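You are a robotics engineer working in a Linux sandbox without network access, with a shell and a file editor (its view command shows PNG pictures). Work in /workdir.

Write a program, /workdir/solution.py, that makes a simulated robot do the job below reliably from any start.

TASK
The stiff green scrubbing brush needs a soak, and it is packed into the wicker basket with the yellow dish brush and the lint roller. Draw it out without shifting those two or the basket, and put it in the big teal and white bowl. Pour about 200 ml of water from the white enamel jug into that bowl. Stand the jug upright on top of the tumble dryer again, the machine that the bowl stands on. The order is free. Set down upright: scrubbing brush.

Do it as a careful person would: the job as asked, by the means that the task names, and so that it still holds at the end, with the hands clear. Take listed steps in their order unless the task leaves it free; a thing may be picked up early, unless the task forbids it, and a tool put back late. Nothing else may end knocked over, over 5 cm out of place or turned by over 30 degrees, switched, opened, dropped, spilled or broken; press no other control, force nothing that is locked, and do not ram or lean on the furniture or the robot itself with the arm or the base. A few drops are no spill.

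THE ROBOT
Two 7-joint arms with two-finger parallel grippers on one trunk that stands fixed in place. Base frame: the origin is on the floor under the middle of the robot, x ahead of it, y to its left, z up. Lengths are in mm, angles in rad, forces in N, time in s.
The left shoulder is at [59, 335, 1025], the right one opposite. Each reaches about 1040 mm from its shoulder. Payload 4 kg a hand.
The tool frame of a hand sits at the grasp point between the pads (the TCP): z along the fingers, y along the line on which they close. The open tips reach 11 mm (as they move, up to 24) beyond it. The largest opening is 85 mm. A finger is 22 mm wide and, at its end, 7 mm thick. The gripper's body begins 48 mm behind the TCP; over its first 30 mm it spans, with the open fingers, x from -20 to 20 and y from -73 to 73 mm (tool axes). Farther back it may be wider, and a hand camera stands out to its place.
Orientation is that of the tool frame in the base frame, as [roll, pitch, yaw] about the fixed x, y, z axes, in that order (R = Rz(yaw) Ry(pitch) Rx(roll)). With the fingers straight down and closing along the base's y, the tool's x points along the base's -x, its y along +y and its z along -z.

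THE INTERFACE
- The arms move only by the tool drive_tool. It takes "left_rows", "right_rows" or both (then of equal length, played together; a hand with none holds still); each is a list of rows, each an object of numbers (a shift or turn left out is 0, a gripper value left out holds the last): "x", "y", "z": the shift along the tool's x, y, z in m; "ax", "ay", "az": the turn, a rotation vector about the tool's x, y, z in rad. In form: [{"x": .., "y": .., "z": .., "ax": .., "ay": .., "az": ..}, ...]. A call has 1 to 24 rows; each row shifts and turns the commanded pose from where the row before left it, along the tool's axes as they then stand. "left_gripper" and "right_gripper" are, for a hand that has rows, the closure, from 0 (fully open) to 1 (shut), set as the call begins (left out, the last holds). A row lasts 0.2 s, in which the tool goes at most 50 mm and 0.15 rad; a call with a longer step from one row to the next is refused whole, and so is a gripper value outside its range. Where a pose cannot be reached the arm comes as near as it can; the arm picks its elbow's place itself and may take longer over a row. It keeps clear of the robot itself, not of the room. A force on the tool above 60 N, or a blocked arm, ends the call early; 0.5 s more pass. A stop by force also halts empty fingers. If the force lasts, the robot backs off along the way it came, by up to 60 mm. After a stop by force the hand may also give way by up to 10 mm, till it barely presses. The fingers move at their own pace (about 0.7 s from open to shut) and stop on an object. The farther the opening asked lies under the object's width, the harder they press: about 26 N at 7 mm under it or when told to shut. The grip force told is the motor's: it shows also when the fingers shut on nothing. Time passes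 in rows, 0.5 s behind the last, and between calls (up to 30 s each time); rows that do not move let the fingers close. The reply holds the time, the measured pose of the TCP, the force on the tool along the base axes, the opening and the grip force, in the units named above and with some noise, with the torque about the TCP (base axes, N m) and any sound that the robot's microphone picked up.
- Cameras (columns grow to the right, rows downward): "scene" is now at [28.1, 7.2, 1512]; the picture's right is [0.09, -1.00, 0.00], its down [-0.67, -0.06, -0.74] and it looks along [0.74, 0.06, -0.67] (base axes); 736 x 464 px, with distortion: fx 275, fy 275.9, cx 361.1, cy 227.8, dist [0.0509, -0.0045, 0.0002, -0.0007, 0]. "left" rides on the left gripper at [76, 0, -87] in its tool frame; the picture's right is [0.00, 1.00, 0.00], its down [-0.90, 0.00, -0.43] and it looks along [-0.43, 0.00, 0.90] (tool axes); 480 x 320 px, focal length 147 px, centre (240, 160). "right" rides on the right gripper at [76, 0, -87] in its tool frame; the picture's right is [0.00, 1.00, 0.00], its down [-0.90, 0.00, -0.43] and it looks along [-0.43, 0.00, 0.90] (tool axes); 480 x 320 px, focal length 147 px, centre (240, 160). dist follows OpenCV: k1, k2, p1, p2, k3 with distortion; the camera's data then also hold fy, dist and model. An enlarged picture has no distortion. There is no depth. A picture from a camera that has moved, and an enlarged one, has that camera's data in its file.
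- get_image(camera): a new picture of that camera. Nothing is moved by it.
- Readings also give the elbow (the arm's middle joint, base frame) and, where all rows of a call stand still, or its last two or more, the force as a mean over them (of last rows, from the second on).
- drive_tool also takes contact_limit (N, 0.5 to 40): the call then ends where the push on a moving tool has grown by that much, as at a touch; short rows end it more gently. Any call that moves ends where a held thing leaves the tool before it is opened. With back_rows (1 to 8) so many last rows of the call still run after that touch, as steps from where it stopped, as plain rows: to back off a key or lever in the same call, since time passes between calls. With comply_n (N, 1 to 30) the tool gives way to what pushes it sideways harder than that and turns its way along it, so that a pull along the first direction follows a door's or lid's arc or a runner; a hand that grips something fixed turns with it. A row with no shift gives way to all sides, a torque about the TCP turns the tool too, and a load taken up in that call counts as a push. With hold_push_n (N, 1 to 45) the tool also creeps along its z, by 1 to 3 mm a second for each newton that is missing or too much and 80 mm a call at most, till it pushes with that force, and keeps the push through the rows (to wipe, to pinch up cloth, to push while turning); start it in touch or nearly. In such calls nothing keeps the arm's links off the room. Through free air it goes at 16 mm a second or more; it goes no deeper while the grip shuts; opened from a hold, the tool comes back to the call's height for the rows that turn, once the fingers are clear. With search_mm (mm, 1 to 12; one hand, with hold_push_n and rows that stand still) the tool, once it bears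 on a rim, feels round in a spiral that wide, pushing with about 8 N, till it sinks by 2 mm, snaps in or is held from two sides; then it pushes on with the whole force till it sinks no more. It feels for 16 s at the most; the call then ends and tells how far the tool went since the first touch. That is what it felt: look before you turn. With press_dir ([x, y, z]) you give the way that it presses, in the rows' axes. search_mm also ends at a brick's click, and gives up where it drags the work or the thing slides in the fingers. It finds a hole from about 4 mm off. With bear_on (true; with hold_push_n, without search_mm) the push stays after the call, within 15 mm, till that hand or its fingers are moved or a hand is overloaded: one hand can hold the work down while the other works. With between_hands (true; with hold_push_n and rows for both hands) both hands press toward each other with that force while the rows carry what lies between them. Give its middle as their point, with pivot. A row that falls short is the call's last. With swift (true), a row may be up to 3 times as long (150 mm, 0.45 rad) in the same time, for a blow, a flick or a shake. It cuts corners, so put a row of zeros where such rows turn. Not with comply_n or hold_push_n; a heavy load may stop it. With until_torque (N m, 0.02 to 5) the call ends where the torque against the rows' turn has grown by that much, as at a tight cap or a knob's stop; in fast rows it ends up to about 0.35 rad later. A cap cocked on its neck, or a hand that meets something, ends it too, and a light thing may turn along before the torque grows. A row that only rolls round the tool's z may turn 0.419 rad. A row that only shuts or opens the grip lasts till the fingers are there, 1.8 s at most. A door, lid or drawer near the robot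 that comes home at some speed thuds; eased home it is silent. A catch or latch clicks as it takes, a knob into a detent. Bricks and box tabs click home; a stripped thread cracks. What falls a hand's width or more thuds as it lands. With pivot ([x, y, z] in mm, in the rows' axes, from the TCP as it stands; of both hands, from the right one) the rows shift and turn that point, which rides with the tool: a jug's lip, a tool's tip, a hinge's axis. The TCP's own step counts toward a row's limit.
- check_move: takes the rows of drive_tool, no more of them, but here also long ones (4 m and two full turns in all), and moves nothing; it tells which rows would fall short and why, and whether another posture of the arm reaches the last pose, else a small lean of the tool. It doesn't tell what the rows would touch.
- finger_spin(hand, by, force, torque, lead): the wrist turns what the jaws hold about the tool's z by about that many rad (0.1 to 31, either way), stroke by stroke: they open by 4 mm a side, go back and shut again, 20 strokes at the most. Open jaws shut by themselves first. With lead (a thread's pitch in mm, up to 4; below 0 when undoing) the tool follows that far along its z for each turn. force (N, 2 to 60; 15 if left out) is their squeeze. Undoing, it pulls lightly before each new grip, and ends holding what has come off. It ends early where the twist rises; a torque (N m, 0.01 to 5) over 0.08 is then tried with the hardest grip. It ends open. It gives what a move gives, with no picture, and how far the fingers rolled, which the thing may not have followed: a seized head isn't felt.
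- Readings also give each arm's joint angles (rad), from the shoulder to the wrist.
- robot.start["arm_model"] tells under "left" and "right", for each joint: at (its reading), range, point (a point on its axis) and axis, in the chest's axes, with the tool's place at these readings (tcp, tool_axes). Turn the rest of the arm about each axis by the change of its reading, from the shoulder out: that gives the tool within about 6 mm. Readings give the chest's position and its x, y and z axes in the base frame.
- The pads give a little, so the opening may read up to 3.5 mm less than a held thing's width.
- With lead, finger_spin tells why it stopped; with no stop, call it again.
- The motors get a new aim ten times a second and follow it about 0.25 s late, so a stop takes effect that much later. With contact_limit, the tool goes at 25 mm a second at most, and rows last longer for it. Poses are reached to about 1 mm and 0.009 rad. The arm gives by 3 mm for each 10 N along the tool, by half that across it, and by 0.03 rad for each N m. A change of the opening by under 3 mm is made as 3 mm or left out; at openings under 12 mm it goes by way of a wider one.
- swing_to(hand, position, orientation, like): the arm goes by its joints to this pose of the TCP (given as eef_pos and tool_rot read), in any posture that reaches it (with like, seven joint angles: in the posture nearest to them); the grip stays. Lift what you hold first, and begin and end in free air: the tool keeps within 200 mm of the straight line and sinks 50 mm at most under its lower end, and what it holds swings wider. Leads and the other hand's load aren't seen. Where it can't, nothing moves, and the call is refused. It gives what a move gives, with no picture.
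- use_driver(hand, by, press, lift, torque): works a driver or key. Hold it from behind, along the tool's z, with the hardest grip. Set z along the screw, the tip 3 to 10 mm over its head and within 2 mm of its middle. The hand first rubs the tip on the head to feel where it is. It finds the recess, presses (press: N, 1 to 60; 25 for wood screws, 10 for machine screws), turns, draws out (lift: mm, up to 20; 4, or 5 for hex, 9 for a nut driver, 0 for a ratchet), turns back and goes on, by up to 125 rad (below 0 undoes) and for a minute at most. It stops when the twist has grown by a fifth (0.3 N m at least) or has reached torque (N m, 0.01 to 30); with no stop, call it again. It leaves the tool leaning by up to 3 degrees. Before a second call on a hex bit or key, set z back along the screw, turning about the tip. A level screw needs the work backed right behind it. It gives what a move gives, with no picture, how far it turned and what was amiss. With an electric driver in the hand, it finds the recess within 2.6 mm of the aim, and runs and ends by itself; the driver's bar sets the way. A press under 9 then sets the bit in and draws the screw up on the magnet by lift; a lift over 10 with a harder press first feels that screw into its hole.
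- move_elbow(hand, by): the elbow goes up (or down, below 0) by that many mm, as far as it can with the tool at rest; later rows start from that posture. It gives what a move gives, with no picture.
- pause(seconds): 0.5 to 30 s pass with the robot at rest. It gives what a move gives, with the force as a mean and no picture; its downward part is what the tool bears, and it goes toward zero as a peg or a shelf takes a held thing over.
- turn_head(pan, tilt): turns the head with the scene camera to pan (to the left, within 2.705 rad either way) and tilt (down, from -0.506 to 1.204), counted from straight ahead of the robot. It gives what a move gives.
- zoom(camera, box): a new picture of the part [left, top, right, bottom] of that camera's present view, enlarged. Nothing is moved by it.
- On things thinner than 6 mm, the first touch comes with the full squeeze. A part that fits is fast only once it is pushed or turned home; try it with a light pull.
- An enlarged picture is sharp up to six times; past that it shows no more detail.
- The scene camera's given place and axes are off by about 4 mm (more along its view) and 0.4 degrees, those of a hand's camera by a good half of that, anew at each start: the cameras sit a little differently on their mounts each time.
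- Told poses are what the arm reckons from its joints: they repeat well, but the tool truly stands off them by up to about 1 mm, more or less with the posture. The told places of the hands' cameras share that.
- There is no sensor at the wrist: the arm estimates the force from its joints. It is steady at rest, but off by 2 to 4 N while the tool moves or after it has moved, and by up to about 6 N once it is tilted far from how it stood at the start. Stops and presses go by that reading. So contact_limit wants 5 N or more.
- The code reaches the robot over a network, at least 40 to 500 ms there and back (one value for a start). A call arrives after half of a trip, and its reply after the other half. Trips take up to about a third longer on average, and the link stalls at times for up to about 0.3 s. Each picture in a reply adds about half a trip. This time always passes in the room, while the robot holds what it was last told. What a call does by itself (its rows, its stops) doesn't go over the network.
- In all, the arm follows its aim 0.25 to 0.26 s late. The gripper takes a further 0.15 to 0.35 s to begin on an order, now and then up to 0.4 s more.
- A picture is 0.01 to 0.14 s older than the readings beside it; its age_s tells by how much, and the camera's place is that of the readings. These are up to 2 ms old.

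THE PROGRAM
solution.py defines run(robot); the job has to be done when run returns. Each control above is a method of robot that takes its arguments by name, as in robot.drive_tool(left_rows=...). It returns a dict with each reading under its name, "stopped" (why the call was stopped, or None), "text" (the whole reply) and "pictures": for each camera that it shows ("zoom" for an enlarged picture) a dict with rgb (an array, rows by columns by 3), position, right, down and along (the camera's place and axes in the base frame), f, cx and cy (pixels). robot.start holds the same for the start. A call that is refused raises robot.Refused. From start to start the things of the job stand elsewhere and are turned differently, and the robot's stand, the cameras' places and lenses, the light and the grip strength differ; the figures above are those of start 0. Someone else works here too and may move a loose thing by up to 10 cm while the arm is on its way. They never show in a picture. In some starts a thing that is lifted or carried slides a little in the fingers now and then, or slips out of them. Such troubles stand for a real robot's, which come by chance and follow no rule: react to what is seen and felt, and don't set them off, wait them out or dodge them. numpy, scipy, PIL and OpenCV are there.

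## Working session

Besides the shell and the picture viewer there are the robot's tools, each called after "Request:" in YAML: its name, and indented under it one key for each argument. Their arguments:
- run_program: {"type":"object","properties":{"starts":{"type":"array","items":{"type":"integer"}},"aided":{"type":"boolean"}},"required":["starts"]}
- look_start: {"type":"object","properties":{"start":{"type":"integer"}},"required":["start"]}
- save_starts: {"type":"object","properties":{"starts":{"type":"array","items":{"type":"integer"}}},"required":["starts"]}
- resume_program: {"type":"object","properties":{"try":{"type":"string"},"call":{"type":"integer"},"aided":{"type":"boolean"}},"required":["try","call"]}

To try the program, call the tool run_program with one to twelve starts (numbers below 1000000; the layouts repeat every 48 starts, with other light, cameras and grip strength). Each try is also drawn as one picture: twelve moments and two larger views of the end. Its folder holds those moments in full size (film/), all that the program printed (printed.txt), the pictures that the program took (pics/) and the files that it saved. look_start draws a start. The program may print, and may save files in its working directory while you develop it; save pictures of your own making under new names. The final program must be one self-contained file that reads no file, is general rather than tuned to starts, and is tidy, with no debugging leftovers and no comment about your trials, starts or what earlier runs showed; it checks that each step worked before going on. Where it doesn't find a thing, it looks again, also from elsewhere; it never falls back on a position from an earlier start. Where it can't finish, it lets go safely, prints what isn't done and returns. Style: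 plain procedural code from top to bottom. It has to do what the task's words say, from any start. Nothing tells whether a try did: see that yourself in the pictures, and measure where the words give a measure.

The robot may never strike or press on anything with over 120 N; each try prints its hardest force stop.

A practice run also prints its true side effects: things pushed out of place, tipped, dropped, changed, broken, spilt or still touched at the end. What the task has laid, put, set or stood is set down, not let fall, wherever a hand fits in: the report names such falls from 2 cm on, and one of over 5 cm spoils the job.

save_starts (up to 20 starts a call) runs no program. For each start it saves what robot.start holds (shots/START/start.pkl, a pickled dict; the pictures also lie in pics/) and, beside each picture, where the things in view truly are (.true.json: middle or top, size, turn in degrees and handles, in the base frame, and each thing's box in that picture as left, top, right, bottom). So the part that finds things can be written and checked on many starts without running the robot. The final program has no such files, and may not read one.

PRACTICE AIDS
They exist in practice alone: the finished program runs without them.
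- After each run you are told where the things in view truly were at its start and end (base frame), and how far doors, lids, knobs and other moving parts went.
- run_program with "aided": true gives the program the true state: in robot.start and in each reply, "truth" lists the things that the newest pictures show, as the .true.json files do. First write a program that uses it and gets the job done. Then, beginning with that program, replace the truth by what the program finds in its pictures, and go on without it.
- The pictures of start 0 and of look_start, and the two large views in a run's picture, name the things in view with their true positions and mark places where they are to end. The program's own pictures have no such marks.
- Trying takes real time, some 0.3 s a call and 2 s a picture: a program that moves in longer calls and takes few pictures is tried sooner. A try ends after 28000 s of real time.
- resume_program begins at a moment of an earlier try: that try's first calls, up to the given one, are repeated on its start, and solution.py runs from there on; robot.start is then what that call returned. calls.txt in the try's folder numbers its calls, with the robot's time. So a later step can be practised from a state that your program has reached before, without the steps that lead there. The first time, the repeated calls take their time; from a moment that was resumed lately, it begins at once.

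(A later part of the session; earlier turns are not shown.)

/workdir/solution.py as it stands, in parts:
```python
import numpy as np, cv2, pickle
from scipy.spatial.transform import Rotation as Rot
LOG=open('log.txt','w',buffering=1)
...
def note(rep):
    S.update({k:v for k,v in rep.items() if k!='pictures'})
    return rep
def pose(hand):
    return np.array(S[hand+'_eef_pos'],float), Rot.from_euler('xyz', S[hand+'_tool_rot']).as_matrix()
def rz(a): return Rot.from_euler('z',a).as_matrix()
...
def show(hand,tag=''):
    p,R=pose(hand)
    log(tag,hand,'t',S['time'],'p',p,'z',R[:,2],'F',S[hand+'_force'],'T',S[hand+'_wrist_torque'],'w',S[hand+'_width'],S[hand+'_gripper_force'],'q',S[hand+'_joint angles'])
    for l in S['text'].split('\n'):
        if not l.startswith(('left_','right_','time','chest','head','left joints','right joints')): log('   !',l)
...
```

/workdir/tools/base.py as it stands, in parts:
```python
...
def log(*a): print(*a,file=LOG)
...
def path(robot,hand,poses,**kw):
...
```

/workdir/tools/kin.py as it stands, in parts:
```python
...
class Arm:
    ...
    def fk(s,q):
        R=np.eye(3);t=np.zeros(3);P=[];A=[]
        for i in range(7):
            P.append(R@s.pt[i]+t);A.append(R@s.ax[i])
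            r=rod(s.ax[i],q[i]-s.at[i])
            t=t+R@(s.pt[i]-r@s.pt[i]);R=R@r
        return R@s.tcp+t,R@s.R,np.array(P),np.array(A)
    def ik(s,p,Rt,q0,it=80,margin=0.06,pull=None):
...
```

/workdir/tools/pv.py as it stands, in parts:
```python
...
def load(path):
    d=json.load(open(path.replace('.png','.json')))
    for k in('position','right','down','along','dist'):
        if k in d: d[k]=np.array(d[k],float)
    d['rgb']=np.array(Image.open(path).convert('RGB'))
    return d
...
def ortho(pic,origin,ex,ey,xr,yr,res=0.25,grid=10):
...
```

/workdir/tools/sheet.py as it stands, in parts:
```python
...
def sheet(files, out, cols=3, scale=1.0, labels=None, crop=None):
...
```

Request:
run_program:
  starts: [7]
  aided: true

```text
start 7: the program ran to its end; ended at 54 s after 34 calls; force stops 0; side effects: none; picture: runs/007_start7/film.png
truly, at the start (base frame, mm): scrubbing brush middle [705.0, 130.0, 900.0], turned 0.0 degrees; teal mixing bowl middle [553.0, -171.0, 898.0], turned 13.0 degrees; enamel watering jug middle [764.0, -156.0, 925.0], turned -86.0 degrees; tumble dryer top top [745.0, 30.0, 850.0], turned -90.0 degrees; dish brush middle [708.0, 190.0, 878.0], turned 0.0 degrees; lint roller middle [708.0, 66.0, 884.0], turned 0.0 degrees; tumble dryer start button middle [454.0, -225.0, 760.0], slid to -0.0 (shut 0.0, open 2.0); tumble dryer power button middle [454.0, -120.0, 760.0], slid to -0.0 (shut 0.0, open 2.0); washing machine power button middle [474.0, 520.0, 760.0], slid to -0.0 (shut 0.0, open 2.0); washing machine program dial middle [466.0, 675.0, 776.0], turned to 0.0 degrees (shut 0.0, open 315.0); washing machine start button middle [474.0, 415.0, 760.0], slid to -0.0 (shut 0.0, open 2.0)
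truly, at the end (base frame, mm): scrubbing brush middle [553.0, -171.0, 924.0], turned -40.0 degrees; teal mixing bowl middle [553.0, -171.0, 898.0], turned 13.0 degrees; enamel watering jug middle [764.0, -156.0, 925.0], turned -86.0 degrees; tumble dryer top top [745.0, 30.0, 850.0], turned -90.0 degrees; dish brush middle [708.0, 190.0, 878.0], turned 0.0 degrees; lint roller middle [708.0, 66.0, 884.0], turned 0.0 degrees; tumble dryer power button middle [454.0, -120.0, 760.0], slid to -0.0 (shut 0.0, open 2.0); tumble dryer start button middle [454.0, -225.0, 760.0], slid to -0.0 (shut 0.0, open 2.0); tumble dryer program dial middle [446.0, 35.0, 776.0], turned to 0.0 degrees (shut 0.0, open 315.0); wicker basket middle [708.0, 130.0, 915.0], turned 0.0 degrees
truly, parts that move: tumble dryer start button slides from 0 (shut) to 2 (open) mm: -0 at the start, -0 to -0 on the way, -0 at the end; tumble dryer power button slides from 0 (shut) to 2 (open) mm: -0 at the start, -0 to -0 on the way, -0 at the end; washing machine power button slides from 0 (shut) to 2 (open) mm: -0 at the start, -0 to -0 on the way, -0 at the end; washing machine program dial turns from 0 (shut) to 315 (open) degrees: 0 at the start, 0 to 0 on the way, 0 at the end; washing machine start button slides from 0 (shut) to 2 (open) mm: -0 at the start, -0 to -0 on the way, -0 at the end; tumble dryer program dial turns from 0 (shut) to 315 (open) degrees: 0 at the start, 0 to 0 on the way, 0 at the end; tumble dryer water tank slides from 0 (shut) to 200 (open) mm: 0 at the start, 0 to 0 on the way, 0 at the end
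STOP stopped in row 9 (left hand): the force on the tool changed by as much as was asked; the commanded pose now lies on the row's line, as far along as the tool got
```

```bash
cd /workdir; R=runs/007_start7; grep -E "TRUE|left t|!" $R/log.txt | sed -e "s/'name': 'scrubbing brush', //; s/'size': \[163.0, 63.0, 84.0\], //" | cut -c1-130 | tail -18; cat > /tmp/m.py <<'E'
import sys,glob,pickle;sys.path.insert(0,'tools')
from pv import *;from sheet import sheet
D='runs/007_start7/';Zs=sorted(glob.glob(D+'pics/*zoom.png'))
ims=[]
for k in range(4):
    p,R=pickle.load(open(D+f'pose{k}.pkl','rb'));pic=load(Zs[k])
    if k<3: ims.append(ortho(pic,p,R[:,2],R[:,1],(-160,40),(-90,90),res=0.33))
    else: ims.append(ortho(pic,p,R[:,2],R[:,0],(-260,40),(-120,130),res=0.46))
sheet(ims+[load(Zs[4])['rgb'],load(Zs[5])['rgb']],'view/a.png',3,0.9)
E
python3 /tmp/m.py
```

```text
   TRUE {'centre': [705.0, 130.0, 900.0], 'yaw': 0.0, 'tilt': 0, 'foot_top_z': [858.0, 942.0], 'handles': [[695.0, 130.0, 933.0]]}
move left t 35.4 p [700.2 131.  937.8] z [ 0.437  0.004 -0.9  ] F [-0.2, 0.1, 1.9] T [-0.25, 0.14, 0.04] w 55.1 0.0 q [0.613, 0.68
   TRUE {'centre': [705.0, 130.0, 900.0], 'yaw': 0.0, 'tilt': 0, 'foot_top_z': [858.0, 942.0], 'handles': [[695.0, 130.0, 933.0]]}
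grip left t 37.8 p [700.1 130.3 938.7] z [ 0.437  0.003 -0.9  ] F [-0.2, -0.1, 0.8] T [-0.23, -0.06, 0.01] w 25.7 32.4 q [0.613, 0
   TRUE {'centre': [705.0, 132.0, 900.0], 'yaw': 0.0, 'tilt': 0, 'foot_top_z': [858.0, 942.0], 'handles': [[695.0, 132.0, 933.0]]}
move left t 39.8 p [700.6 130.4 969.6] z [ 0.437  0.003 -0.9  ] F [-1.1, -0.9, -1.5] T [-0.03, -0.12, 0.0] w 25.7 32.5 q [0.614, 0
move left t 41.6 p [ 699.9  131.4 1088.1] z [ 0.434 -0.001 -0.901] F [-2.5, 0.4, -1.3] T [-0.19, -0.23, -0.04] w 25.7 32.3 q [0.59
   TRUE {'centre': [704.0, 132.0, 1049.0], 'yaw': 1.0, 'tilt': 0, 'foot_top_z': [1007.0, 1092.0], 'handles': [[695.0, 133.0, 1082.
move left t 44.7 p [ 548.  -167.8 1090.2] z [ 0.332 -0.281 -0.9  ] F [2.0, -1.4, 0.6] T [0.26, 0.32, -0.03] w 25.7 32.1 q [0.915, 
   TRUE {'centre': [551.0, -170.0, 1051.0], 'yaw': -40.0, 'tilt': 0, 'foot_top_z': [1009.0, 1094.0], 'handles': [[545.0, -164.0, 1
move left t 46.9 p [ 548.3 -168.5  988.4] z [ 0.331 -0.282 -0.9  ] F [0.4, -1.1, -2.0] T [0.1, 0.08, 0.04] w 25.7 33.3 q [0.918, 0
move left t 49.2 p [ 550.1 -168.7  963.2] z [ 0.331 -0.282 -0.9  ] F [-0.7, -0.4, 3.0] T [0.11, 0.05, 0.05] w 25.7 33.1 q [0.927, 
   ! stopped in row 9 (left hand): the force on the tool changed by as much as was asked; the commanded pose now lies on the row's
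   TRUE {'centre': [554.0, -171.0, 924.0], 'yaw': -40.0, 'tilt': 0, 'foot_top_z': [882.0, 967.0], 'handles': [[547.0, -165.0, 957.
grip left t 51.6 p [ 549.1 -167.8  963.3] z [ 0.331 -0.282 -0.9  ] F [0.0, -0.2, 1.9] T [0.02, 0.18, 0.06] w 55.9 0.1 q [0.929, 0.
   TRUE {'centre': [553.0, -171.0, 924.0], 'yaw': -40.0, 'tilt': 1, 'foot_top_z': [881.0, 967.0], 'handles': [[545.0, -166.0, 957.
move left t 53.6 p [ 549.5 -168.  1079.3] z [ 0.333 -0.276 -0.902] F [-0.3, 0.7, -0.7] T [-0.1, -0.07, -0.09] w 55.9 0.1 q [0.918,
   TRUE {'centre': [553.0, -171.0, 924.0], 'yaw': -40.0, 'tilt': 1, 'foot_top_z': [881.0, 967.0], 'handles': [[545.0, -166.0, 957.
```

View /workdir/view/a.png

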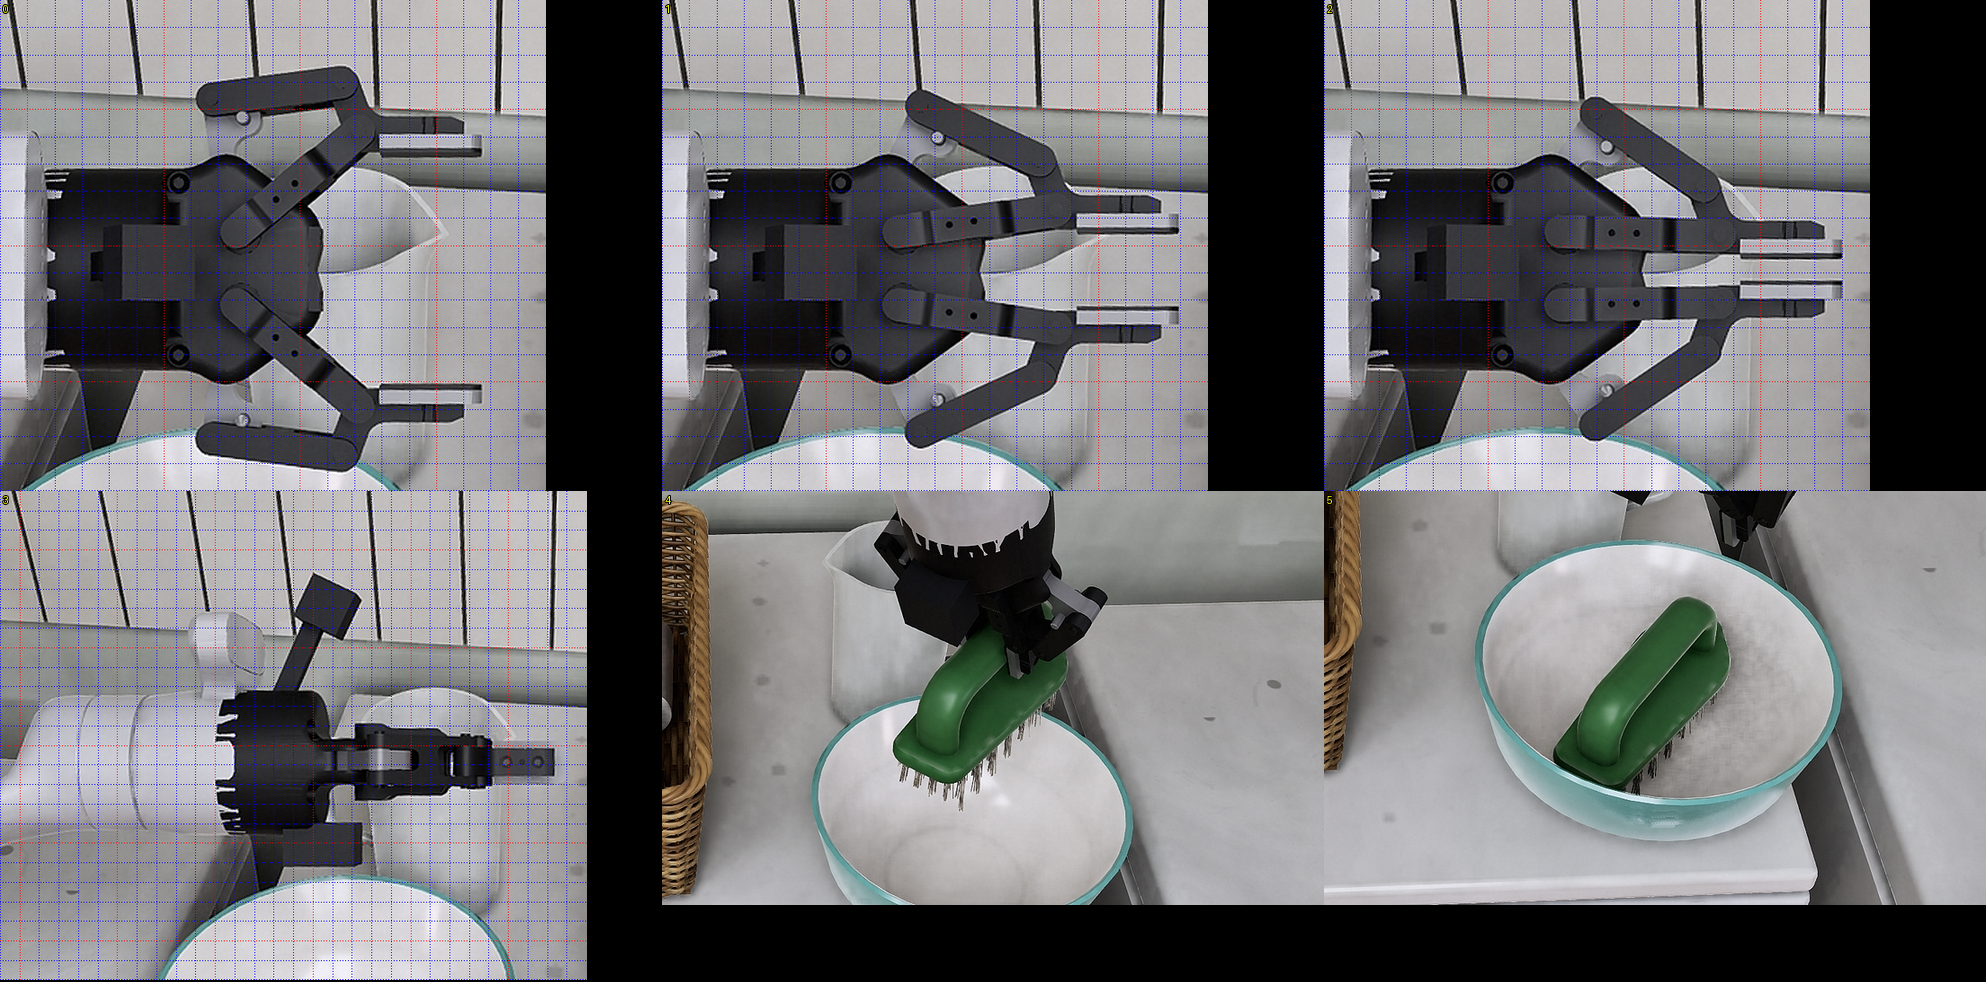

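```bash
cd /workdir; grep -h -A12 '"wicker basket"' shots/2/pics/000_*.true.json | grep -o '"name": "wicker basket"[^}]*' | head -1; cat > /tmp/m.py <<'E'
import sys,glob,pickle,re;sys.path.insert(0,'tools')
from kin import *
np.set_printoptions(precision=2,suppress=True,linewidth=200)
d=pickle.load(open('shots/7/start.pkl','rb'))
for f,hand in (('runs/003_start7/printed.txt','right'),('runs/003_start7/printed.txt','left'),('runs/006_start7/log.txt','right'),('runs/007_start7/log.txt','left')):
    a=Arm(d,hand);prev=None;print(f,hand)
    for l in open(f):
        m=re.match(r'(\w+) '+hand+r' t .* q (\[.*\])',l)
        if not m: continue
        q=np.array(eval(m.group(2)))
        if prev is not None and m.group(1) in('move','path') and np.abs(q-prev).max()>0.25:
            p0,R0,_,_=a.fk(prev);p1,R1,_,_=a.fk(q);rv=Rot.from_matrix(R0.T@R1).as_rotvec();s=prev.copy()
            for t in np.linspace(0,1,30)[1:]:
                s,ok=a.ik(p0+t*(p1-p0),R0@Rot.from_rotvec(t*rv).as_matrix(),s)
            print(' real',q,'sim-real',s-q,'elb',a.fk(q)[2][3].round())
        prev=q
E
python3 /tmp/m.py
```

```text
"name": "wicker basket", "centre": [750.0, 188.0, 915.0], "size": [360.0, 250.0, 130.0], "yaw": 0.0, "tilt": 0, "foot_top_z": [850.0, 980.0], "box": [193, 176, 295, 268]
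runs/003_start7/printed.txt right
 real [ 1.36  1.25  1.41  2.24  0.03 -0.83 -1.24] sim-real [-0.03 -0.11 -0.12 -0.   -0.12 -0.01  0.21] elb [ 156.   60. 1151.]
 real [ 0.14  1.07  1.07  1.53  1.08 -1.95 -0.99] sim-real [ 0.02  0.02  0.05  0.   -0.04 -0.03 -0.02] elb [ 430. -288. 1222.]
 real [ 1.13  0.82  1.76  1.52  2.   -1.44 -2.31] sim-real [-0.02  0.08  0.1  -0.   -0.09 -0.1   0.04] elb [ 205.  -55. 1308.]
 real [ 1.17  0.55  2.24  1.76  2.32 -1.51 -2.09] sim-real [ 0.01 -0.01 -0.    0.    0.01  0.01 -0.01] elb [ 162. -130. 1381.]
runs/003_start7/printed.txt left
 real [ 0.06  0.39 -0.14  1.45  0.18  0.82 -0.27] sim-real [-0.    0.   -0.01 -0.    0.    0.   -0.  ] elb [ 220.  326. 1414.]
 real [ 1.33  0.25  0.85  2.02  1.    0.3  -1.45] sim-real [-0.5  -0.05 -0.61 -0.02  0.24  0.15 -0.2 ] elb [  93.  226. 1431.]
runs/006_start7/log.txt right
 real [-1.05  0.96 -1.41  1.56  0.33  0.55  0.75] sim-real [-0.    0.   -0.    0.    0.01  0.   -0.01] elb [ 220. -630. 1272.]
 real [-1.    0.59 -1.13  1.92  0.56 -0.1   0.84] sim-real [-0.  0. -0. -0.  0.  0.  0.] elb [ 176. -529. 1377.]
 real [-0.87  0.47 -0.91  2.04  0.5  -0.36  0.95] sim-real [-0.  0. -0. -0. -0.  0.  0.] elb [ 174. -476. 1402.]
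 real [-1.05  0.99 -1.46  1.56  0.45  0.57  0.66] sim-real [ 0.   -0.02  0.03  0.   -0.05 -0.01  0.04] elb [ 224. -639. 1259.]
 real [ 0.35  0.45  0.23  1.66  0.13  0.05 -0.25] sim-real [ 0.    0.    0.    0.   -0.01 -0.    0.01] elb [ 236. -272. 1402.]
 real [ 0.38  0.63  0.28  1.81  0.07 -0.28 -0.25] sim-real [ 0.01  0.    0.01  0.    0.01 -0.   -0.02] elb [ 293. -244. 1364.]
 real [ 0.24  0.3  -0.06  1.48  0.02  0.91  0.  ] sim-real [ 0.02 -0.    0.02  0.   -0.01 -0.    0.01] elb [ 183. -306. 1426.]
runs/007_start7/log.txt left
 real [ 0.61  0.69  0.42  1.37 -0.18  0.7  -0.22] sim-real [-0.01 -0.   -0.02 -0.    0.02 -0.   -0.02] elb [ 284.  180. 1348.]
 real [ 0.59  0.59  0.45  1.04 -0.14  1.12 -0.24] sim-real [ 0.01  0.    0.01  0.   -0.01  0.    0.01] elb [ 259.  204. 1373.]
 real [ 0.92  0.63  0.22  0.93 -0.11  1.14 -0.04] sim-real [-0. -0. -0.  0.  0. -0. -0.] elb [ 217.  135. 1363.]
 real [ 0.92  0.67  0.2   1.19 -0.12  0.84 -0.04] sim-real [ 0.01  0.    0.01  0.   -0.01  0.    0.01] elb [ 224.  124. 1353.]
 real [ 0.92  0.64  0.23  0.95 -0.11  1.12 -0.04] sim-real [ 0.01  0.    0.01  0.   -0.01  0.    0.  ] elb [ 218.  133. 1362.]
```

```bash
cd /workdir; mkdir -p src; cat > src/a_core.py <<'E'
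"""Pour 200 ml from the enamel jug into the teal bowl, then stand the scrubbing brush in the bowl.

The right hand turns the jug on the spot by its rim until the handle is on the right, takes it with one
finger through the handle, pours while the head camera measures the pool in the bowl, and stands it back.
The left hand then lifts the brush straight out of the basket and lowers it into the bowl until it bears.

Lengths are in mm and angles in rad. A pose is a 4 x 4 matrix in the base frame.
"""
import cv2
import numpy as np
from scipy import ndimage, optimize
from scipy.spatial.transform import Rotation

WANTED_ML = 200.0
TOP = 850.0                                  # height of the dryer's top

# The jug's frame stands in the middle of its foot, with x toward the handle.
JUG_HEIGHT = 150.0
JUG_RADIUS = 50.0
JUG_WALL = 3.5
JUG_BAR = 84.0                               # from the axis to the handle's upright bar
JUG_LIP = np.array([-57.0, 0.0, 147.0])

BOWL_RADIUS = 110.0
BOWL_RIM = TOP + 96.0

BASKET_HALF = np.array([180.0, 125.0])
BASKET_RIM = TOP + 130.0

CAMERA_IN_TOOL = np.array([76.0, 0.0, -87.0])
SIDE = {"left": 1.0, "right": -1.0}

now = {}                                     # the robot's latest readings
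arms = {}                                    # joint axes of each arm with all joints at zero


class Trouble(Exception):
    """A step did not work; the text says why."""


# ---------------------------------------------------------------- poses

def shift(x=0.0, y=0.0, z=0.0):
    pose = np.eye(4)
    pose[:3, 3] = x, y, z
    return pose


def spin(vector):
    pose = np.eye(4)
    pose[:3, :3] = cv2.Rodrigues(np.array(vector, float))[0]
    return pose


def about_y(angle):
    return spin([0.0, angle, 0.0])


def about_z(angle):
    return spin([0.0, 0.0, angle])


def inverse(pose):
    return np.linalg.inv(pose)


def place(pose, points):
    return np.asarray(points, float) @ pose[:3, :3].T + pose[:3, 3]


def turn_between(a, b):
    """The rotation vector, in the axes of pose a, that turns it into pose b."""
    return Rotation.from_matrix(a[:3, :3].T @ b[:3, :3]).as_rotvec()


def gap(a, b):
    """The distance and the angle between two poses."""
    return np.linalg.norm(b[:3, 3] - a[:3, 3]), np.linalg.norm(turn_between(a, b))


def blend(a, b, share):
    pose = a @ spin(share * turn_between(a, b))
    pose[:3, 3] = a[:3, 3] + share * (b[:3, 3] - a[:3, 3])
    return pose


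def heading(pose):
    return np.arctan2(pose[1, 0], pose[0, 0])


def wrap(angle):
    return (angle + np.pi) % (2 * np.pi) - np.pi


def pointing(course, lean):
    """A hand whose fingers lean from straight down toward a course, with its camera on top."""
    return about_z(course) @ about_y(-lean) @ np.diag([1.0, -1.0, -1.0, 1.0])


def standby(hand):
    """A pose in free air that leaves the head camera a clear view of the dryer."""
    return shift(470.0, 480.0 * SIDE[hand], 1130.0) @ pointing(0.0, 0.7)


# ---------------------------------------------------------------- the arms' reach

def chain(arm, joints):
    """The tool's pose, and each joint's point and axis, at these joint angles."""
    moved, points, axes = np.eye(4), [], []
    for point, axis, angle in zip(arm["points"], arm["axes"], joints):
        points.append(place(moved, point))
        axes.append(moved[:3, :3] @ axis)
        step = spin(axis * angle)
        step[:3, 3] = point - step[:3, :3] @ point
        moved = moved @ step
    return moved @ arm["tool"], np.array(points), np.array(axes)


def learn_arms(start):
    chest = shift(*start["chest position"])
    chest[:3, :3] = np.array(start["chest axes"]).T
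    for hand, model in start["arm_model"].items():
        tool = shift(*model["tcp"])
        tool[:3, :3] = Rotation.from_matrix(np.array(model["tool_axes"]).T).as_matrix()
        told = {"points": place(chest, model["point"]), "axes": np.array(model["axis"]) @ chest[:3, :3].T,
                "tool": chest @ tool}
        tool, points, axes = chain(told, -np.array(model["at"]))
        arms[hand] = {"points": points, "axes": axes, "tool": tool, "range": np.array(model["range"]),
                      "shoulder": points[1], "upper": points[3, 2] - points[1, 2],
                      "fore": points[5, 2] - points[3, 2], "hand": tool[2, 3] - points[5, 2]}


def bearing(hand, point):
    """The course from a shoulder to a point."""
    away = np.asarray(point)[:2] - arms[hand]["shoulder"][:2]
    return np.arctan2(away[1], away[0])


def to_wrist(hand, pose):
    return place(pose, [0.0, 0.0, -arms[hand]["hand"]]) - arms[hand]["shoulder"]


def within_reach(hand, pose):
    arm = arms[hand]
    return 300.0 < np.linalg.norm(to_wrist(hand, pose)) < arm["upper"] + arm["fore"] - 14.0


def settle(hand, joints, pose):
    """The joint angles that reach a pose with the least change, as the arm's own control finds them."""
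    for _ in range(12):
        tool, points, axes = chain(arms[hand], joints)
        error = np.r_[(pose[:3, 3] - tool[:3, 3]) / 300.0, tool[:3, :3] @ turn_between(tool, pose)]
        if np.linalg.norm(error) < 0.004:
            return joints, points[3]
        slopes = np.r_[np.cross(axes, tool[:3, 3] - points).T / 300.0, axes.T]
        joints = joints + slopes.T @ np.linalg.solve(slopes @ slopes.T + 0.001 * np.eye(6), error)
    return None, None


def postures(hand, pose):
    """Joint angles for a pose, with the elbow at several places and the wrist either way round."""
    arm = arms[hand]
    span = to_wrist(hand, pose)
    length = np.linalg.norm(span)
    along = span / length
    above = np.array([0.0, 0.0, 1.0]) - along[2] * along
    above /= np.linalg.norm(above)
    rise = np.arccos((arm["upper"] ** 2 + length ** 2 - arm["fore"] ** 2) / (2 * arm["upper"] * length))
    signs = np.sign(arm["axes"].sum(axis=1))
    found = []
    for swivel in (-0.15, -0.5, 0.2, -0.85, 0.55):
        upper = np.cos(rise) * along + np.sin(rise) * place(spin(along * swivel * SIDE[hand]), above)
        fore = (span - arm["upper"] * upper) / arm["fore"]
        hinge = np.cross(upper, fore) / np.linalg.norm(np.cross(upper, fore))
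        shoulder = np.c_[np.cross(hinge, upper), hinge, upper]
        bend = np.arccos(upper @ fore)
        wrist = (shoulder @ about_y(bend)[:3, :3]).T @ pose[:3, :3] @ arm["tool"][:3, :3].T
        a, b, c = Rotation.from_matrix(wrist).as_euler("ZYZ")
        for last in ((a, b, c), (a + np.pi, -b, c + np.pi)):
            guess = wrap(signs * np.r_[Rotation.from_matrix(shoulder).as_euler("ZYZ"), bend, last])
            joints = settle(hand, guess, pose)[0]
            if joints is not None:
                found.append(joints)
    return found


def can_follow(hand, joints, poses):
    """Whether the arm gets through these poses off its joint limits and with its elbow up and out."""
    low, high = arms[hand]["range"].T
    last = chain(arms[hand], joints)[0]
    for pose in poses:
        distance, angle = gap(last, pose)
        count = int(max(distance / 25.0, angle / 0.07)) + 1
        for step in range(1, count + 1):
            joints, elbow = settle(hand, joints, blend(last, pose, step / count))
            if joints is None or min((joints - low).min(), (high - joints).min()) < 0.1:
                return False
            if elbow[2] < 1150.0 or elbow[1] * SIDE[hand] < 110.0:
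                return False
        last = pose
    return True


# ---------------------------------------------------------------- room for the hand

def hand_outline(opening):
    """Points on the outside of the fingers, the gripper's body, its camera and the wrist, in tool axes."""
    half = opening / 2
    tip = np.sqrt(57.0 ** 2 - (half - 5.5) ** 2) - 32.5
    slices = [(11, -11, half + 7, tip), (11, -11, half + 14, tip - 6), (11, -11, half + 14, tip - 22),
              (14, -14, half + 31, tip - 45), (20, -20, half / 2 + 49, tip - 68), (20, -20, 68, tip - 95),
              (96, -53, 20, -75), (96, -53, 20, -115), (77, -30, 48, -125), (77, -30, 48, -165)]
    slices += [(45, -45, 35, z) for z in range(-140, -341, -40)]
    return np.array([(x, y, z) for top, bottom, wide, z in slices for x in (top, bottom) for y in (-wide, wide)],
                    float)


def ring(radius, z, count=36):
    angles = np.linspace(0, 2 * np.pi, count, endpoint=False)
    return np.c_[radius * np.cos(angles), radius * np.sin(angles), np.full(count, z)]


def handle_outline():
    return np.array([(JUG_BAR + 4.5, y, z) for y in (-4.5, 4.5) for z in (45.0, 90.0, 128.0)])


def jug_outline():
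    return np.vstack([ring(JUG_RADIUS, z) for z in np.linspace(0.0, JUG_HEIGHT, 16)] + [handle_outline()])


def off_block(sideways, height):
    """The distance from an upright block, given the distances from its sides and over its top."""
    outside = np.hypot(np.maximum(sideways, 0), np.maximum(height, 0))
    return (outside + np.minimum(np.maximum(sideways, height), 0)).min()


def off_basket(points, basket):
    sideways = (np.abs(place(inverse(basket), points)[:, :2]) - BASKET_HALF).max(axis=1)
    return off_block(sideways, points[:, 2] - BASKET_RIM)


def off_bowl(points, bowl):
    return off_block(np.linalg.norm(points[:, :2] - bowl, axis=1) - BOWL_RADIUS, points[:, 2] - BOWL_RIM)


def clearance(points, room):
    """The least distance of these points from the bowl, the basket and the wall behind the dryer."""
    return min(off_bowl(points, room["bowl"]), off_basket(points, room["basket"]),
               room["wall"] - points[:, 0].max())


# ---------------------------------------------------------------- moving

def note(reply):
    now.update({name: value for name, value in reply.items() if name != "pictures"})
    return reply


def tool_pose(hand):
    pose = shift(*now[hand + "_eef_pos"])
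    pose[:3, :3] = Rotation.from_euler("xyz", now[hand + "_tool_rot"]).as_matrix()
    return pose


def joint_angles(hand):
    return np.array(now[hand + "_joint angles"], float)


def row_between(a, b):
    step = np.r_[place(inverse(a), b[:3, 3]) / 1000.0, turn_between(a, b)]
    return dict(zip(("x", "y", "z", "ax", "ay", "az"), map(float, step)))


def follow(robot, hand, poses, step=40.0, turn=0.1, touch=None):
    """Move through poses, easing in and out, by at most step and turn a row. Returns why it stopped, or None."""
    poses = [tool_pose(hand)] + list(poses)
    costs = [max(distance / step, angle / turn, 1e-6) for distance, angle in map(gap, poses, poses[1:])]
    marks = np.r_[0.0, np.cumsum(costs)]
    calls = int(np.ceil(marks[-1] / 22.0))
    count = int(np.ceil(marks[-1] / calls)) + 2
    pace = np.minimum(1.0, 0.4 * np.minimum(np.arange(1, count + 1), np.arange(count, 0, -1)))
    options = {} if touch is None else {"contact_limit": touch}
    for call in range(calls):
        way = [tool_pose(hand)]
        for mark in (call + np.cumsum(pace) / pace.sum()) * marks[-1] / calls:
            leg = min(np.searchsorted(marks, mark), len(costs)) - 1
            way.append(blend(poses[leg], poses[leg + 1], (mark - marks[leg]) / costs[leg]))
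        reply = note(robot.drive_tool(**{hand + "_rows": list(map(row_between, way, way[1:]))}, **options))
        dev_move(hand, way[-1], reply)  #DEV
        if reply["stopped"]:
            return reply["stopped"]
        distance, angle = gap(tool_pose(hand), way[-1])
        if distance > 10.0 or angle > 0.1:
            return "the arm fell short of its aim"
    return None


def move(robot, hand, poses, step=40.0, turn=0.1):
    """Move through free air."""
    stopped = follow(robot, hand, poses, step, turn)
    if stopped:
        raise Trouble(f"the {hand} hand did not get through: {stopped}")


def set_opening(robot, hand, opening):
    """Drive the fingers to an opening (0 grips) and return the opening that they reach."""
    closure = float(np.clip(1.0 - opening / 85.0, 0.0, 1.0))
    reply = note(robot.drive_tool(**{hand + "_rows": [{"x": 0.0}] * 5, hand + "_gripper": closure}))
    dev_move(hand, tool_pose(hand), reply)  #DEV
    return now[hand + "_width"]


def swing(robot, hand, pose, joints):
    turned = Rotation.from_matrix(pose[:3, :3]).as_euler("xyz")
    reply = note(robot.swing_to(hand=hand, position=pose[:3, 3].tolist(), orientation=turned.tolist(),
                                like=joints.tolist()))
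    dev_move(hand, pose, reply)  #DEV
    if reply["stopped"]:
        raise Trouble(f"the {hand} arm was stopped in its swing: {reply['stopped']}")


def retire(robot, hand):
    """Take the empty hand up clear of everything on the dryer, and then to its standby pose."""
    here, rest = tool_pose(hand), standby(hand)
    if gap(here, rest)[0] < 10.0:
        return
    if here[2, 3] < 1060.0:
        back = (here[2, 3] - 1060.0) * 0.4
        course = bearing(hand, here[:3, 3])
        move(robot, hand, [shift(back * np.cos(course), back * np.sin(course), 1060.0 - here[2, 3]) @ here])
    if follow(robot, hand, [rest]):
        swing(robot, hand, rest, postures(hand, rest)[0])


def get_ready(robot, hand, poses):
    """See to it that the empty arm stands so that it can follow these poses; False if no posture will do."""
    if can_follow(hand, joint_angles(hand), poses):
        return True
    for joints in postures(hand, standby(hand)):
        if can_follow(hand, joints, poses):
            retire(robot, hand)
            swing(robot, hand, standby(hand), joints)
            return True
    return False

E
cat > src/dev.py <<'E'
import pickle
LOG = open('log.txt', 'w', buffering=1)
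np.set_printoptions(precision=2, suppress=True, linewidth=200)
TRUTH = {}
def log(*a): print(f"{now.get('time',0):6.1f}", *a, file=LOG)
def dev_move(hand, aim, reply):
    d, a = gap(tool_pose(hand), aim)
    log('  ', hand[0], tool_pose(hand)[:3, 3].round(), f'err {d:.1f} {a:.3f}', 'F', now[hand+'_force'], 'w', now[hand+'_width'], now[hand+'_gripper_force'], 'q', joint_angles(hand))
    for l in reply['text'].split('\n'):
        if not l.startswith(('left_', 'right_', 'time', 'chest', 'head', 'left joints', 'right joints')): log('   !', l)
SHOTS = [0]
def dev_shot(tag, pic, reply, **more):
    T = {t['name']: t for t in reply.get('truth', [])}
    TRUTH.update(T)
    SHOTS[0] += 1
    q = dict(pic); q['png'] = cv2.imencode('.png', q.pop('rgb'))[1]
    pickle.dump(dict(pic=q, truth=dict(TRUTH), fresh=list(T), now={k: v for k, v in now.items() if k not in ('truth', 'text', 'arm_model')}, **more), open(f'shot_{SHOTS[0]:03d}_{tag}.pkl', 'wb'))
    log('shot', SHOTS[0], tag, *[f"| {n.split()[-1]} {T[n]['centre']} y{T[n]['yaw']} t{T[n]['tilt']}" for n in ('enamel watering jug', 'teal mixing bowl', 'scrubbing brush') if n in T])
E
cat > src/b_truth.py <<'E'
def project(picture, points):
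    away = np.asarray(points, float) - picture["position"]
    depth = away @ picture["along"]
    return np.stack([picture["cx"] + picture["f"] * (away @ picture["right"]) / depth, picture["cy"] + picture["f"] * (away @ picture["down"]) / depth], -1)
views = {}
def snap(robot, camera, tag):
    reply = robot.get_image(camera=camera); pic = reply['pictures'][camera]; views[camera] = pic
    dev_shot(tag, pic, reply); return pic
def close_up(robot, camera, points, tag, **more):
    view = dict(views[camera])
    if camera != 'scene':
        pose = tool_pose(camera)
        view.update(position=place(pose, CAMERA_IN_TOOL), right=pose[:3, 1], down=pose[:3, :3] @ [-0.903, 0, -0.43], along=pose[:3, :3] @ [-0.43, 0, 0.903])
    uv = project(view, points); h, w = view['rgb'].shape[:2]
    lo = np.clip(uv.min(0), 0, [w, h]); hi = np.clip(uv.max(0), 0, [w, h])
    reply = robot.zoom(camera=camera, box=[int(lo[0]), int(lo[1]), int(hi[0]), int(hi[1])])
    dev_shot(tag, reply['pictures']['zoom'], reply, **more); return reply['pictures']['zoom']
def true_jug():
    t = TRUTH['enamel watering jug']
    return shift(*t['centre'][:2], TOP) @ about_z(np.radians(t['yaw'])) @ shift(-14)
def true_brush():
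    t = TRUTH['scrubbing brush']
    return shift(*t['centre'][:2], t['foot_top_z'][0]) @ about_z(np.radians(t['yaw']))
def survey(robot):
    snap(robot, 'scene', 'scene')
    b = TRUTH['scrubbing brush']['centre']
    room = dict(bowl=np.array(TRUTH['teal mixing bowl']['centre'][:2]), basket=shift(b[0]+3, b[1], TOP), jug=true_jug())
    room['wall'] = max(place(room['jug'], jug_outline())[:, 0].max() + 8, b[0]+183)
    close_up(robot, 'scene', np.vstack([ring(260, z) + [room['bowl'][0]+250, room['bowl'][1], 0] for z in (850, 1000)]), 'scenejug')
    return room
def look_at_jug(robot, jug):
    close_up(robot, 'right', place(jug, np.vstack([ring(125, 150), ring(60, 0)])), 'jugtop')
    return true_jug()
E
cat > src/c_try.py <<'E'
PINCH_LEAN = 1.02
PINCH_OPENING = 26.0
HANDLE_LEANS = (1.0, 1.15, 1.3)


def overhead(hand, point, back, height):
    course = bearing(hand, point)
    for lean in (0.7, 0.8, 0.9, 1.0):
        pose = shift(point[0], point[1], height) @ about_z(course) @ shift(-back) @ pointing(0.0, lean) @ shift(*-CAMERA_IN_TOOL)
        if within_reach(hand, pose):
            return pose
    raise Trouble("out of reach")


def rim_pinch(jug, course, side):
    depth = 13.0
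    ahead = depth * (np.tan(PINCH_LEAN) - 1 / np.tan(PINCH_LEAN)) / 2
    corner = shift(ahead, side * (JUG_RADIUS - JUG_WALL + 0.5), JUG_HEIGHT - depth)
    return shift(*jug[:3, 3]) @ about_z(course) @ corner @ pointing(0.0, PINCH_LEAN) @ shift(11.0, 0.0, -24.5)


def handle_grip(jug, lean):
    return jug @ shift(JUG_BAR, 0.0, 101.0) @ pointing(np.pi / 2 + 0.17, lean) @ shift(z=-8.0)


def handle_lean(jug, room):
    for lean in HANDLE_LEANS:
        grip = handle_grip(jug, lean)
        way = [grip @ shift(z=-back) for back in (0.0, 25.0, 50.0)]
        lifted = shift(z=60.0) @ grip
        if all(within_reach("right", pose) for pose in way + [lifted]) and \
                min(clearance(place(pose, hand_outline(PINCH_OPENING)), room) for pose in way) > 8.0:
            return lean
    return None


def turn_needed(jug, room):
    step = np.radians(5)
    best = None
    for way in (1, -1):
        for count in range(1, 66):
            turned = jug @ about_z(way * count * step)
            if clearance(place(turned, handle_outline()), room) < 4.0:
                break
            if abs(wrap(heading(turned) + np.pi / 2 + 0.17 - bearing("right", jug[:3, 3]) - 0.15)) < 0.5 and all(handle_lean(turned @ about_z(off), room) for off in (-0.15, 0.0, 0.15)):
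                if best is None or count * step < abs(best):
                    best = way * count * step
                break
    return best


def strokes(jug, room, wanted):
    step = np.copysign(np.radians(5), wanted)
    ahead = bearing("right", jug[:3, 3])
    courses = ahead + 0.15 + step * np.arange(-12, 13)
    found = []
    for side in (1, -1):
        poses = [rim_pinch(jug, course, side) for course in courses]
        free = [within_reach("right", shift(z=25.0) @ pose) and clearance(place(pose, hand_outline(PINCH_OPENING)), room) > 8.0 for pose in poses]
        for first, course in enumerate(courses):
            if not free[first] or abs(wrap(course + side * np.pi / 2 - heading(jug))) > np.radians(118):
                continue
            last = first
            while last + 1 < len(courses) and free[last + 1] and last - first < min(round(wanted / step), 18):
                last += 1
            if last > first:
                found.append((first - last, abs(first + last - 24), poses[first:last + 1]))
    return [poses for _, _, poses in sorted(found, key=lambda stroke: stroke[:2])]


def turn_jug(robot, jug, room):
    wanted = turn_needed(jug, room)
    log('turn needed', wanted and np.degrees(wanted))
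    look = overhead("right", jug[:3, 3], 85.0, 1205.0)
    for arc in strokes(jug, room, wanted):
        lift = shift(z=35.0) @ shift(*(-12 * np.r_[np.cos(bearing('right', jug[:3, 3])), np.sin(bearing('right', jug[:3, 3]))]))
        above, after = shift(z=25.0) @ arc[0], shift(z=25.0) @ arc[-1]
        if get_ready(robot, "right", [look, above] + arc + [after, look]):
            break
    else:
        raise Trouble("no stroke")
    log('stroke', (len(arc) - 1) * 5)
    set_opening(robot, "right", PINCH_OPENING)
    move(robot, "right", [look, above])
    snap(robot, 'right', 'prepinch')
    log(follow(robot, "right", [arc[0]], 6.0, touch=8.0))
    set_opening(robot, "right", 0.0)
    snap(robot, 'right', 'pinch')
    move(robot, "right", arc[1:], 20.0, 0.06)
    snap(robot, 'right', 'turned')
    set_opening(robot, "right", PINCH_OPENING)
    move(robot, "right", [after], 10.0)
    set_opening(robot, "right", 85.0)


def pouring(bowl, course, tilt):
    inset = 55.0
    height = BOWL_RIM + 20.0 + min(JUG_LIP[2] * np.cos(tilt), (BOWL_RADIUS - inset) / max(np.tan(tilt), 1e-3))
    return shift(bowl[0], bowl[1], height) @ about_z(course) @ shift(inset) @ about_y(-tilt) @ shift(*-JUG_LIP)


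def run(robot):
    note(robot.start)
    learn_arms(robot.start)
    views.update(robot.start['pictures']); TRUTH.update({t['name']: t for t in robot.start['truth']})
    for hand in ("right", "left"):
        swing(robot, hand, standby(hand), postures(hand, standby(hand))[0])
        close_up(robot, hand, place(tool_pose(hand), [[11, -60, 25], [-11, 60, -30]]), 'fingers' + hand)
    note(robot.turn_head(pan=0.0, tilt=0.72))
    room = survey(robot)
    jug = room['jug']
    for attempt in range(8):
        look = overhead("right", jug[:3, 3], 85.0, 1205.0)
        get_ready(robot, 'right', [look])
        move(robot, "right", [look])
        jug = look_at_jug(robot, jug)
        log('jug', jug[:3, 3], np.degrees(heading(jug)))
        lean = handle_lean(jug, room)
        if lean and abs(wrap(heading(jug) + np.pi / 2 + 0.17 - bearing("right", jug[:3, 3]) - 0.15)) < 0.7:
            break
        turn_jug(robot, jug, room)
    grip = handle_grip(jug, lean)
    held = inverse(jug) @ grip
    before = grip @ shift(z=-50.0)
    course = bearing('right', jug[:3, 3])
    high = shift(-30 * np.cos(course), -30 * np.sin(course), 120.0) @ grip
    for course in np.radians([-55, -45, -65, -35, -75, -85, -25]):
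        tilts = [pouring(room['bowl'], course, t) @ held for t in np.radians(np.arange(0, 86, 5))]
        way = [look, shift(z=70) @ before, before, grip, shift(z=30) @ grip, high] + tilts + tilts[::-1] + [high, grip, before]
        if get_ready(robot, 'right', way):
            break
    else:
        raise Trouble('no pour')
    log('lean', lean, 'pour course', np.degrees(course))
    set_opening(robot, "right", PINCH_OPENING)
    move(robot, 'right', way[:3])
    snap(robot, 'right', 'pregrip')
    log(follow(robot, "right", [grip], 6.0, touch=8.0))
    snap(robot, 'right', 'ingrip')
    set_opening(robot, "right", 0.0)
    snap(robot, 'right', 'gripped')
    move(robot, 'right', [shift(z=20) @ grip], 6.0)
    snap(robot, 'right', 'lifted')
    move(robot, 'right', [high], 15.0)
    move(robot, 'right', tilts[:1], 20.0, 0.06)
    snap(robot, 'right', 'held0')
    around = np.vstack([ring(125, z) + [*room['bowl'], 0] for z in (870, 950)])
    close_up(robot, 'scene', around, 'bowl')
    last = 0
    for t in (35, 50, 56, 62, 68, 74):
        move(robot, 'right', [pouring(room['bowl'], course, a) @ held for a in np.radians(np.linspace(last, t, 8)[1:])], 20.0, 0.05 if t < 40 else 0.015)
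        last = t
        note(robot.pause(seconds=3))
        snap(robot, 'right', f'held{t}')
        close_up(robot, 'scene', around, 'bowl')
    move(robot, 'right', [pouring(room['bowl'], course, a) @ held for a in np.radians(np.linspace(last, 0, 15)[1:])], 20.0, 0.06)
    move(robot, 'right', [high], 20.0, 0.06)
    snap(robot, 'right', 'heldback')
    move(robot, 'right', [shift(z=15) @ grip], 15.0)
    log(follow(robot, "right", [shift(z=-3) @ grip], 3.0, touch=8.0))
    snap(robot, 'right', 'down')
    set_opening(robot, "right", PINCH_OPENING)
    move(robot, 'right', [before], 10.0)
    move(robot, 'right', [shift(z=70) @ before, look])
    set_opening(robot, "right", 85.0)
    look_at_jug(robot, jug)
    retire(robot, 'right')
    room = survey(robot)
    close_up(robot, 'scene', around, 'bowl')
    brush = true_brush()
    grip = brush @ shift(-5, 0, 81) @ pointing(0, 0.45)
    look = overhead('left', brush[:3, 3], 60.0, 1170.0)
    course = bearing('left', room['bowl'])
    goal = shift(*room['bowl'], 882) @ about_z(course) @ inverse(brush) @ grip
    log(get_ready(robot, 'left', [look, shift(z=90) @ grip, grip, shift(z=145) @ grip, shift(z=121) @ goal, goal]))
    move(robot, 'left', [look])
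    close_up(robot, 'left', place(brush, np.vstack([ring(140, 0), ring(140, 84)])), 'brushtop')
    brush = true_brush()
    grip = brush @ shift(-5, 0, 81) @ pointing(0, 0.45)
    set_opening(robot, 'left', 55)
    move(robot, 'left', [shift(z=80) @ grip])
    snap(robot, 'left', 'prebrush')
    log(follow(robot, "left", [grip], 10.0, touch=8.0))
    set_opening(robot, 'left', 0)
    snap(robot, 'left', 'brushgrip')
    move(robot, 'left', [shift(z=145) @ grip], 15.0)
    snap(robot, 'left', 'brushup')
    move(robot, 'left', [shift(z=121) @ goal], 25.0)
    snap(robot, 'left', 'brushover')
    move(robot, 'left', [shift(z=20) @ goal], 20.0)
    log(follow(robot, "left", [shift(z=-12) @ goal], 3.0, touch=6.0))
    set_opening(robot, 'left', 55)
    move(robot, 'left', [shift(z=100) @ goal], 20.0)
    snap(robot, 'left', 'brushdone')
    retire(robot, 'left')
    snap(robot, 'scene', 'end')
    close_up(robot, 'scene', around, 'bowlend')
E
cat src/a_core.py src/dev.py src/b_truth.py src/c_try.py > solution.py
cat > tools/fake.py <<'E'
# kinematic stand-in for planning checks only
import sys,pickle,json,time,os
import numpy as np
src=open('/workdir/solution.py').read()
os.chdir('/tmp')
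def trial(s):
    G={};exec(src,G)
    st=pickle.load(open(f'/workdir/shots/{s}/start.pkl','rb'))
    T={}
    for c in ('left','right','scene'):
        for t in json.load(open(f'/workdir/shots/{s}/pics/000_{c}.true.json'))['things']: T[t['name']]=t
    st['truth']=list(T.values())
    R=G['Rotation'];ev=[]
    class Rb:
        start=st
        def __init__(s): s.q={h:np.array(st[h+'_joint angles']) for h in('left','right')};s.w={'left':85,'right':85};s.sw=0
        def rep(s):
            r={'stopped':None,'text':'time','truth':list(T.values()),'time':0,'pictures':dict(st['pictures'],zoom=st['pictures']['scene'])}
            for h in s.q:
                P=G['chain'](G['arms'][h],s.q[h])[0]
                r.update({h+'_eef_pos':P[:3,3],h+'_tool_rot':R.from_matrix(P[:3,:3]).as_euler('xyz'),h+'_joint angles':s.q[h],h+'_width':s.w[h]})
            return r
        def swing_to(s,hand,position,orientation,like): s.q[hand]=np.array(like);s.sw+=1;return s.rep()
        def drive_tool(s,**k):
            for h in s.q:
                if h+'_gripper' in k: s.w[h]=85*(1-k[h+'_gripper'])
                P=P0=G['chain'](G['arms'][h],s.q[h])[0]
                for r in k.get(h+'_rows',[]):
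                    P=P@G['shift'](*[1000*r.get(a,0) for a in'xyz'])@G['spin']([r.get('a'+a,0) for a in'xyz'])
                    q=G['settle'](h,s.q[h],P)[0]
                    if q is not None: s.q[h]=q
                if h=='right' and s.w[h]==0 and abs(P[2,3]-1008)<8 and abs(P0[2,3]-P[2,3])<2:
                    J=P@np.linalg.inv(P0)@G['true_jug']()@G['shift'](14);t=T['enamel watering jug'];t['centre']=list(J[:3,3]);t['yaw']=np.degrees(G['heading'](J))
            return s.rep()
        def __getattr__(s,n): return lambda **k:s.rep()
    G['dev_shot']=lambda tag,pic,reply,**m:G['TRUTH'].update(T)
    G['dev_move']=lambda *a:None
    G['log']=lambda *a:ev.append(' '.join(str(round(x,2) if isinstance(x,float) else x) for x in a)) if a[0] not in(None,True,'jug') else None
    t=time.time();rb=Rb()
    try: G['run'](rb)
    except G['Trouble'] as e: ev.append('TROUBLE '+str(e))
    print(s,'; '.join(ev),'swings',rb.sw,f'{time.time()-t:.1f}s')
for s in sys.argv[1:]: trial(int(s))
E
python3 tools/fake.py $(seq 0 19)
```

```text
0 turn needed -125.0; stroke 80; turn needed -45.0; stroke 45; lean 1.0 pour course -55.0 swings 5 1.5s
1 turn needed -25.0; stroke 25; lean 1.0 pour course -55.0 swings 4 0.3s
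2 turn needed 130.0; stroke 70; turn needed 60.0; stroke 60; lean 1.0 pour course -55.0 swings 4 1.7s
3 lean 1.0 pour course -45.0 swings 4 0.5s
4 turn needed 195.0; stroke 90; turn needed 105.0; stroke 90; turn needed 15.0; stroke 15; lean 1.0 pour course -55.0 swings 6 0.6s
5 turn needed -145.0; stroke 50; turn needed -95.0; stroke 50; turn needed -45.0; stroke 45; lean 1.0 pour course -55.0 swings 6 3.4s
6 turn needed 230.0; TROUBLE no stroke swings 3 2.3s
7 lean 1.0 pour course -55.0 swings 4 0.3s
8 turn needed 60.0; stroke 60; lean 1.0 pour course -55.0 swings 4 0.8s
9 lean 1.0 pour course -55.0 swings 4 0.3s
10 turn needed 40.0; stroke 40; lean 1.0 pour course -55.0 swings 4 0.7s
11 turn needed 195.0; TROUBLE no stroke swings 3 1.7s
12 turn needed 165.0; stroke 40; turn needed 125.0; stroke 70; turn needed 55.0; stroke 55; lean 1.0 pour course -55.0 swings 6 2.8s
13 turn needed 165.0; stroke 30; turn needed 135.0; stroke 30; turn needed 105.0; stroke 30; turn needed 75.0; stroke 30; turn needed 45.0; stroke 45; lean 1.0 pour course -55.0 swings 6 4.0s
14 turn needed 170.0; stroke 35; turn needed 135.0; stroke 65; turn needed 70.0; stroke 65; lean 1.0 pour course -55.0 swings 6 2.6s
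15 turn needed 45.0; stroke 45; lean 1.0 pour course -55.0 swings 4 0.6s
16 turn needed -45.0; stroke 45; lean 1.0 pour course -55.0 swings 4 0.3s
17 turn needed 200.0; TROUBLE no stroke swings 3 1.8s
18 turn needed 90.0; stroke 60; turn needed 30.0; stroke 30; lean 1.0 pour course -55.0 swings 4 1.1s
19 lean 1.0 pour course -55.0 swings 4 0.3s
```

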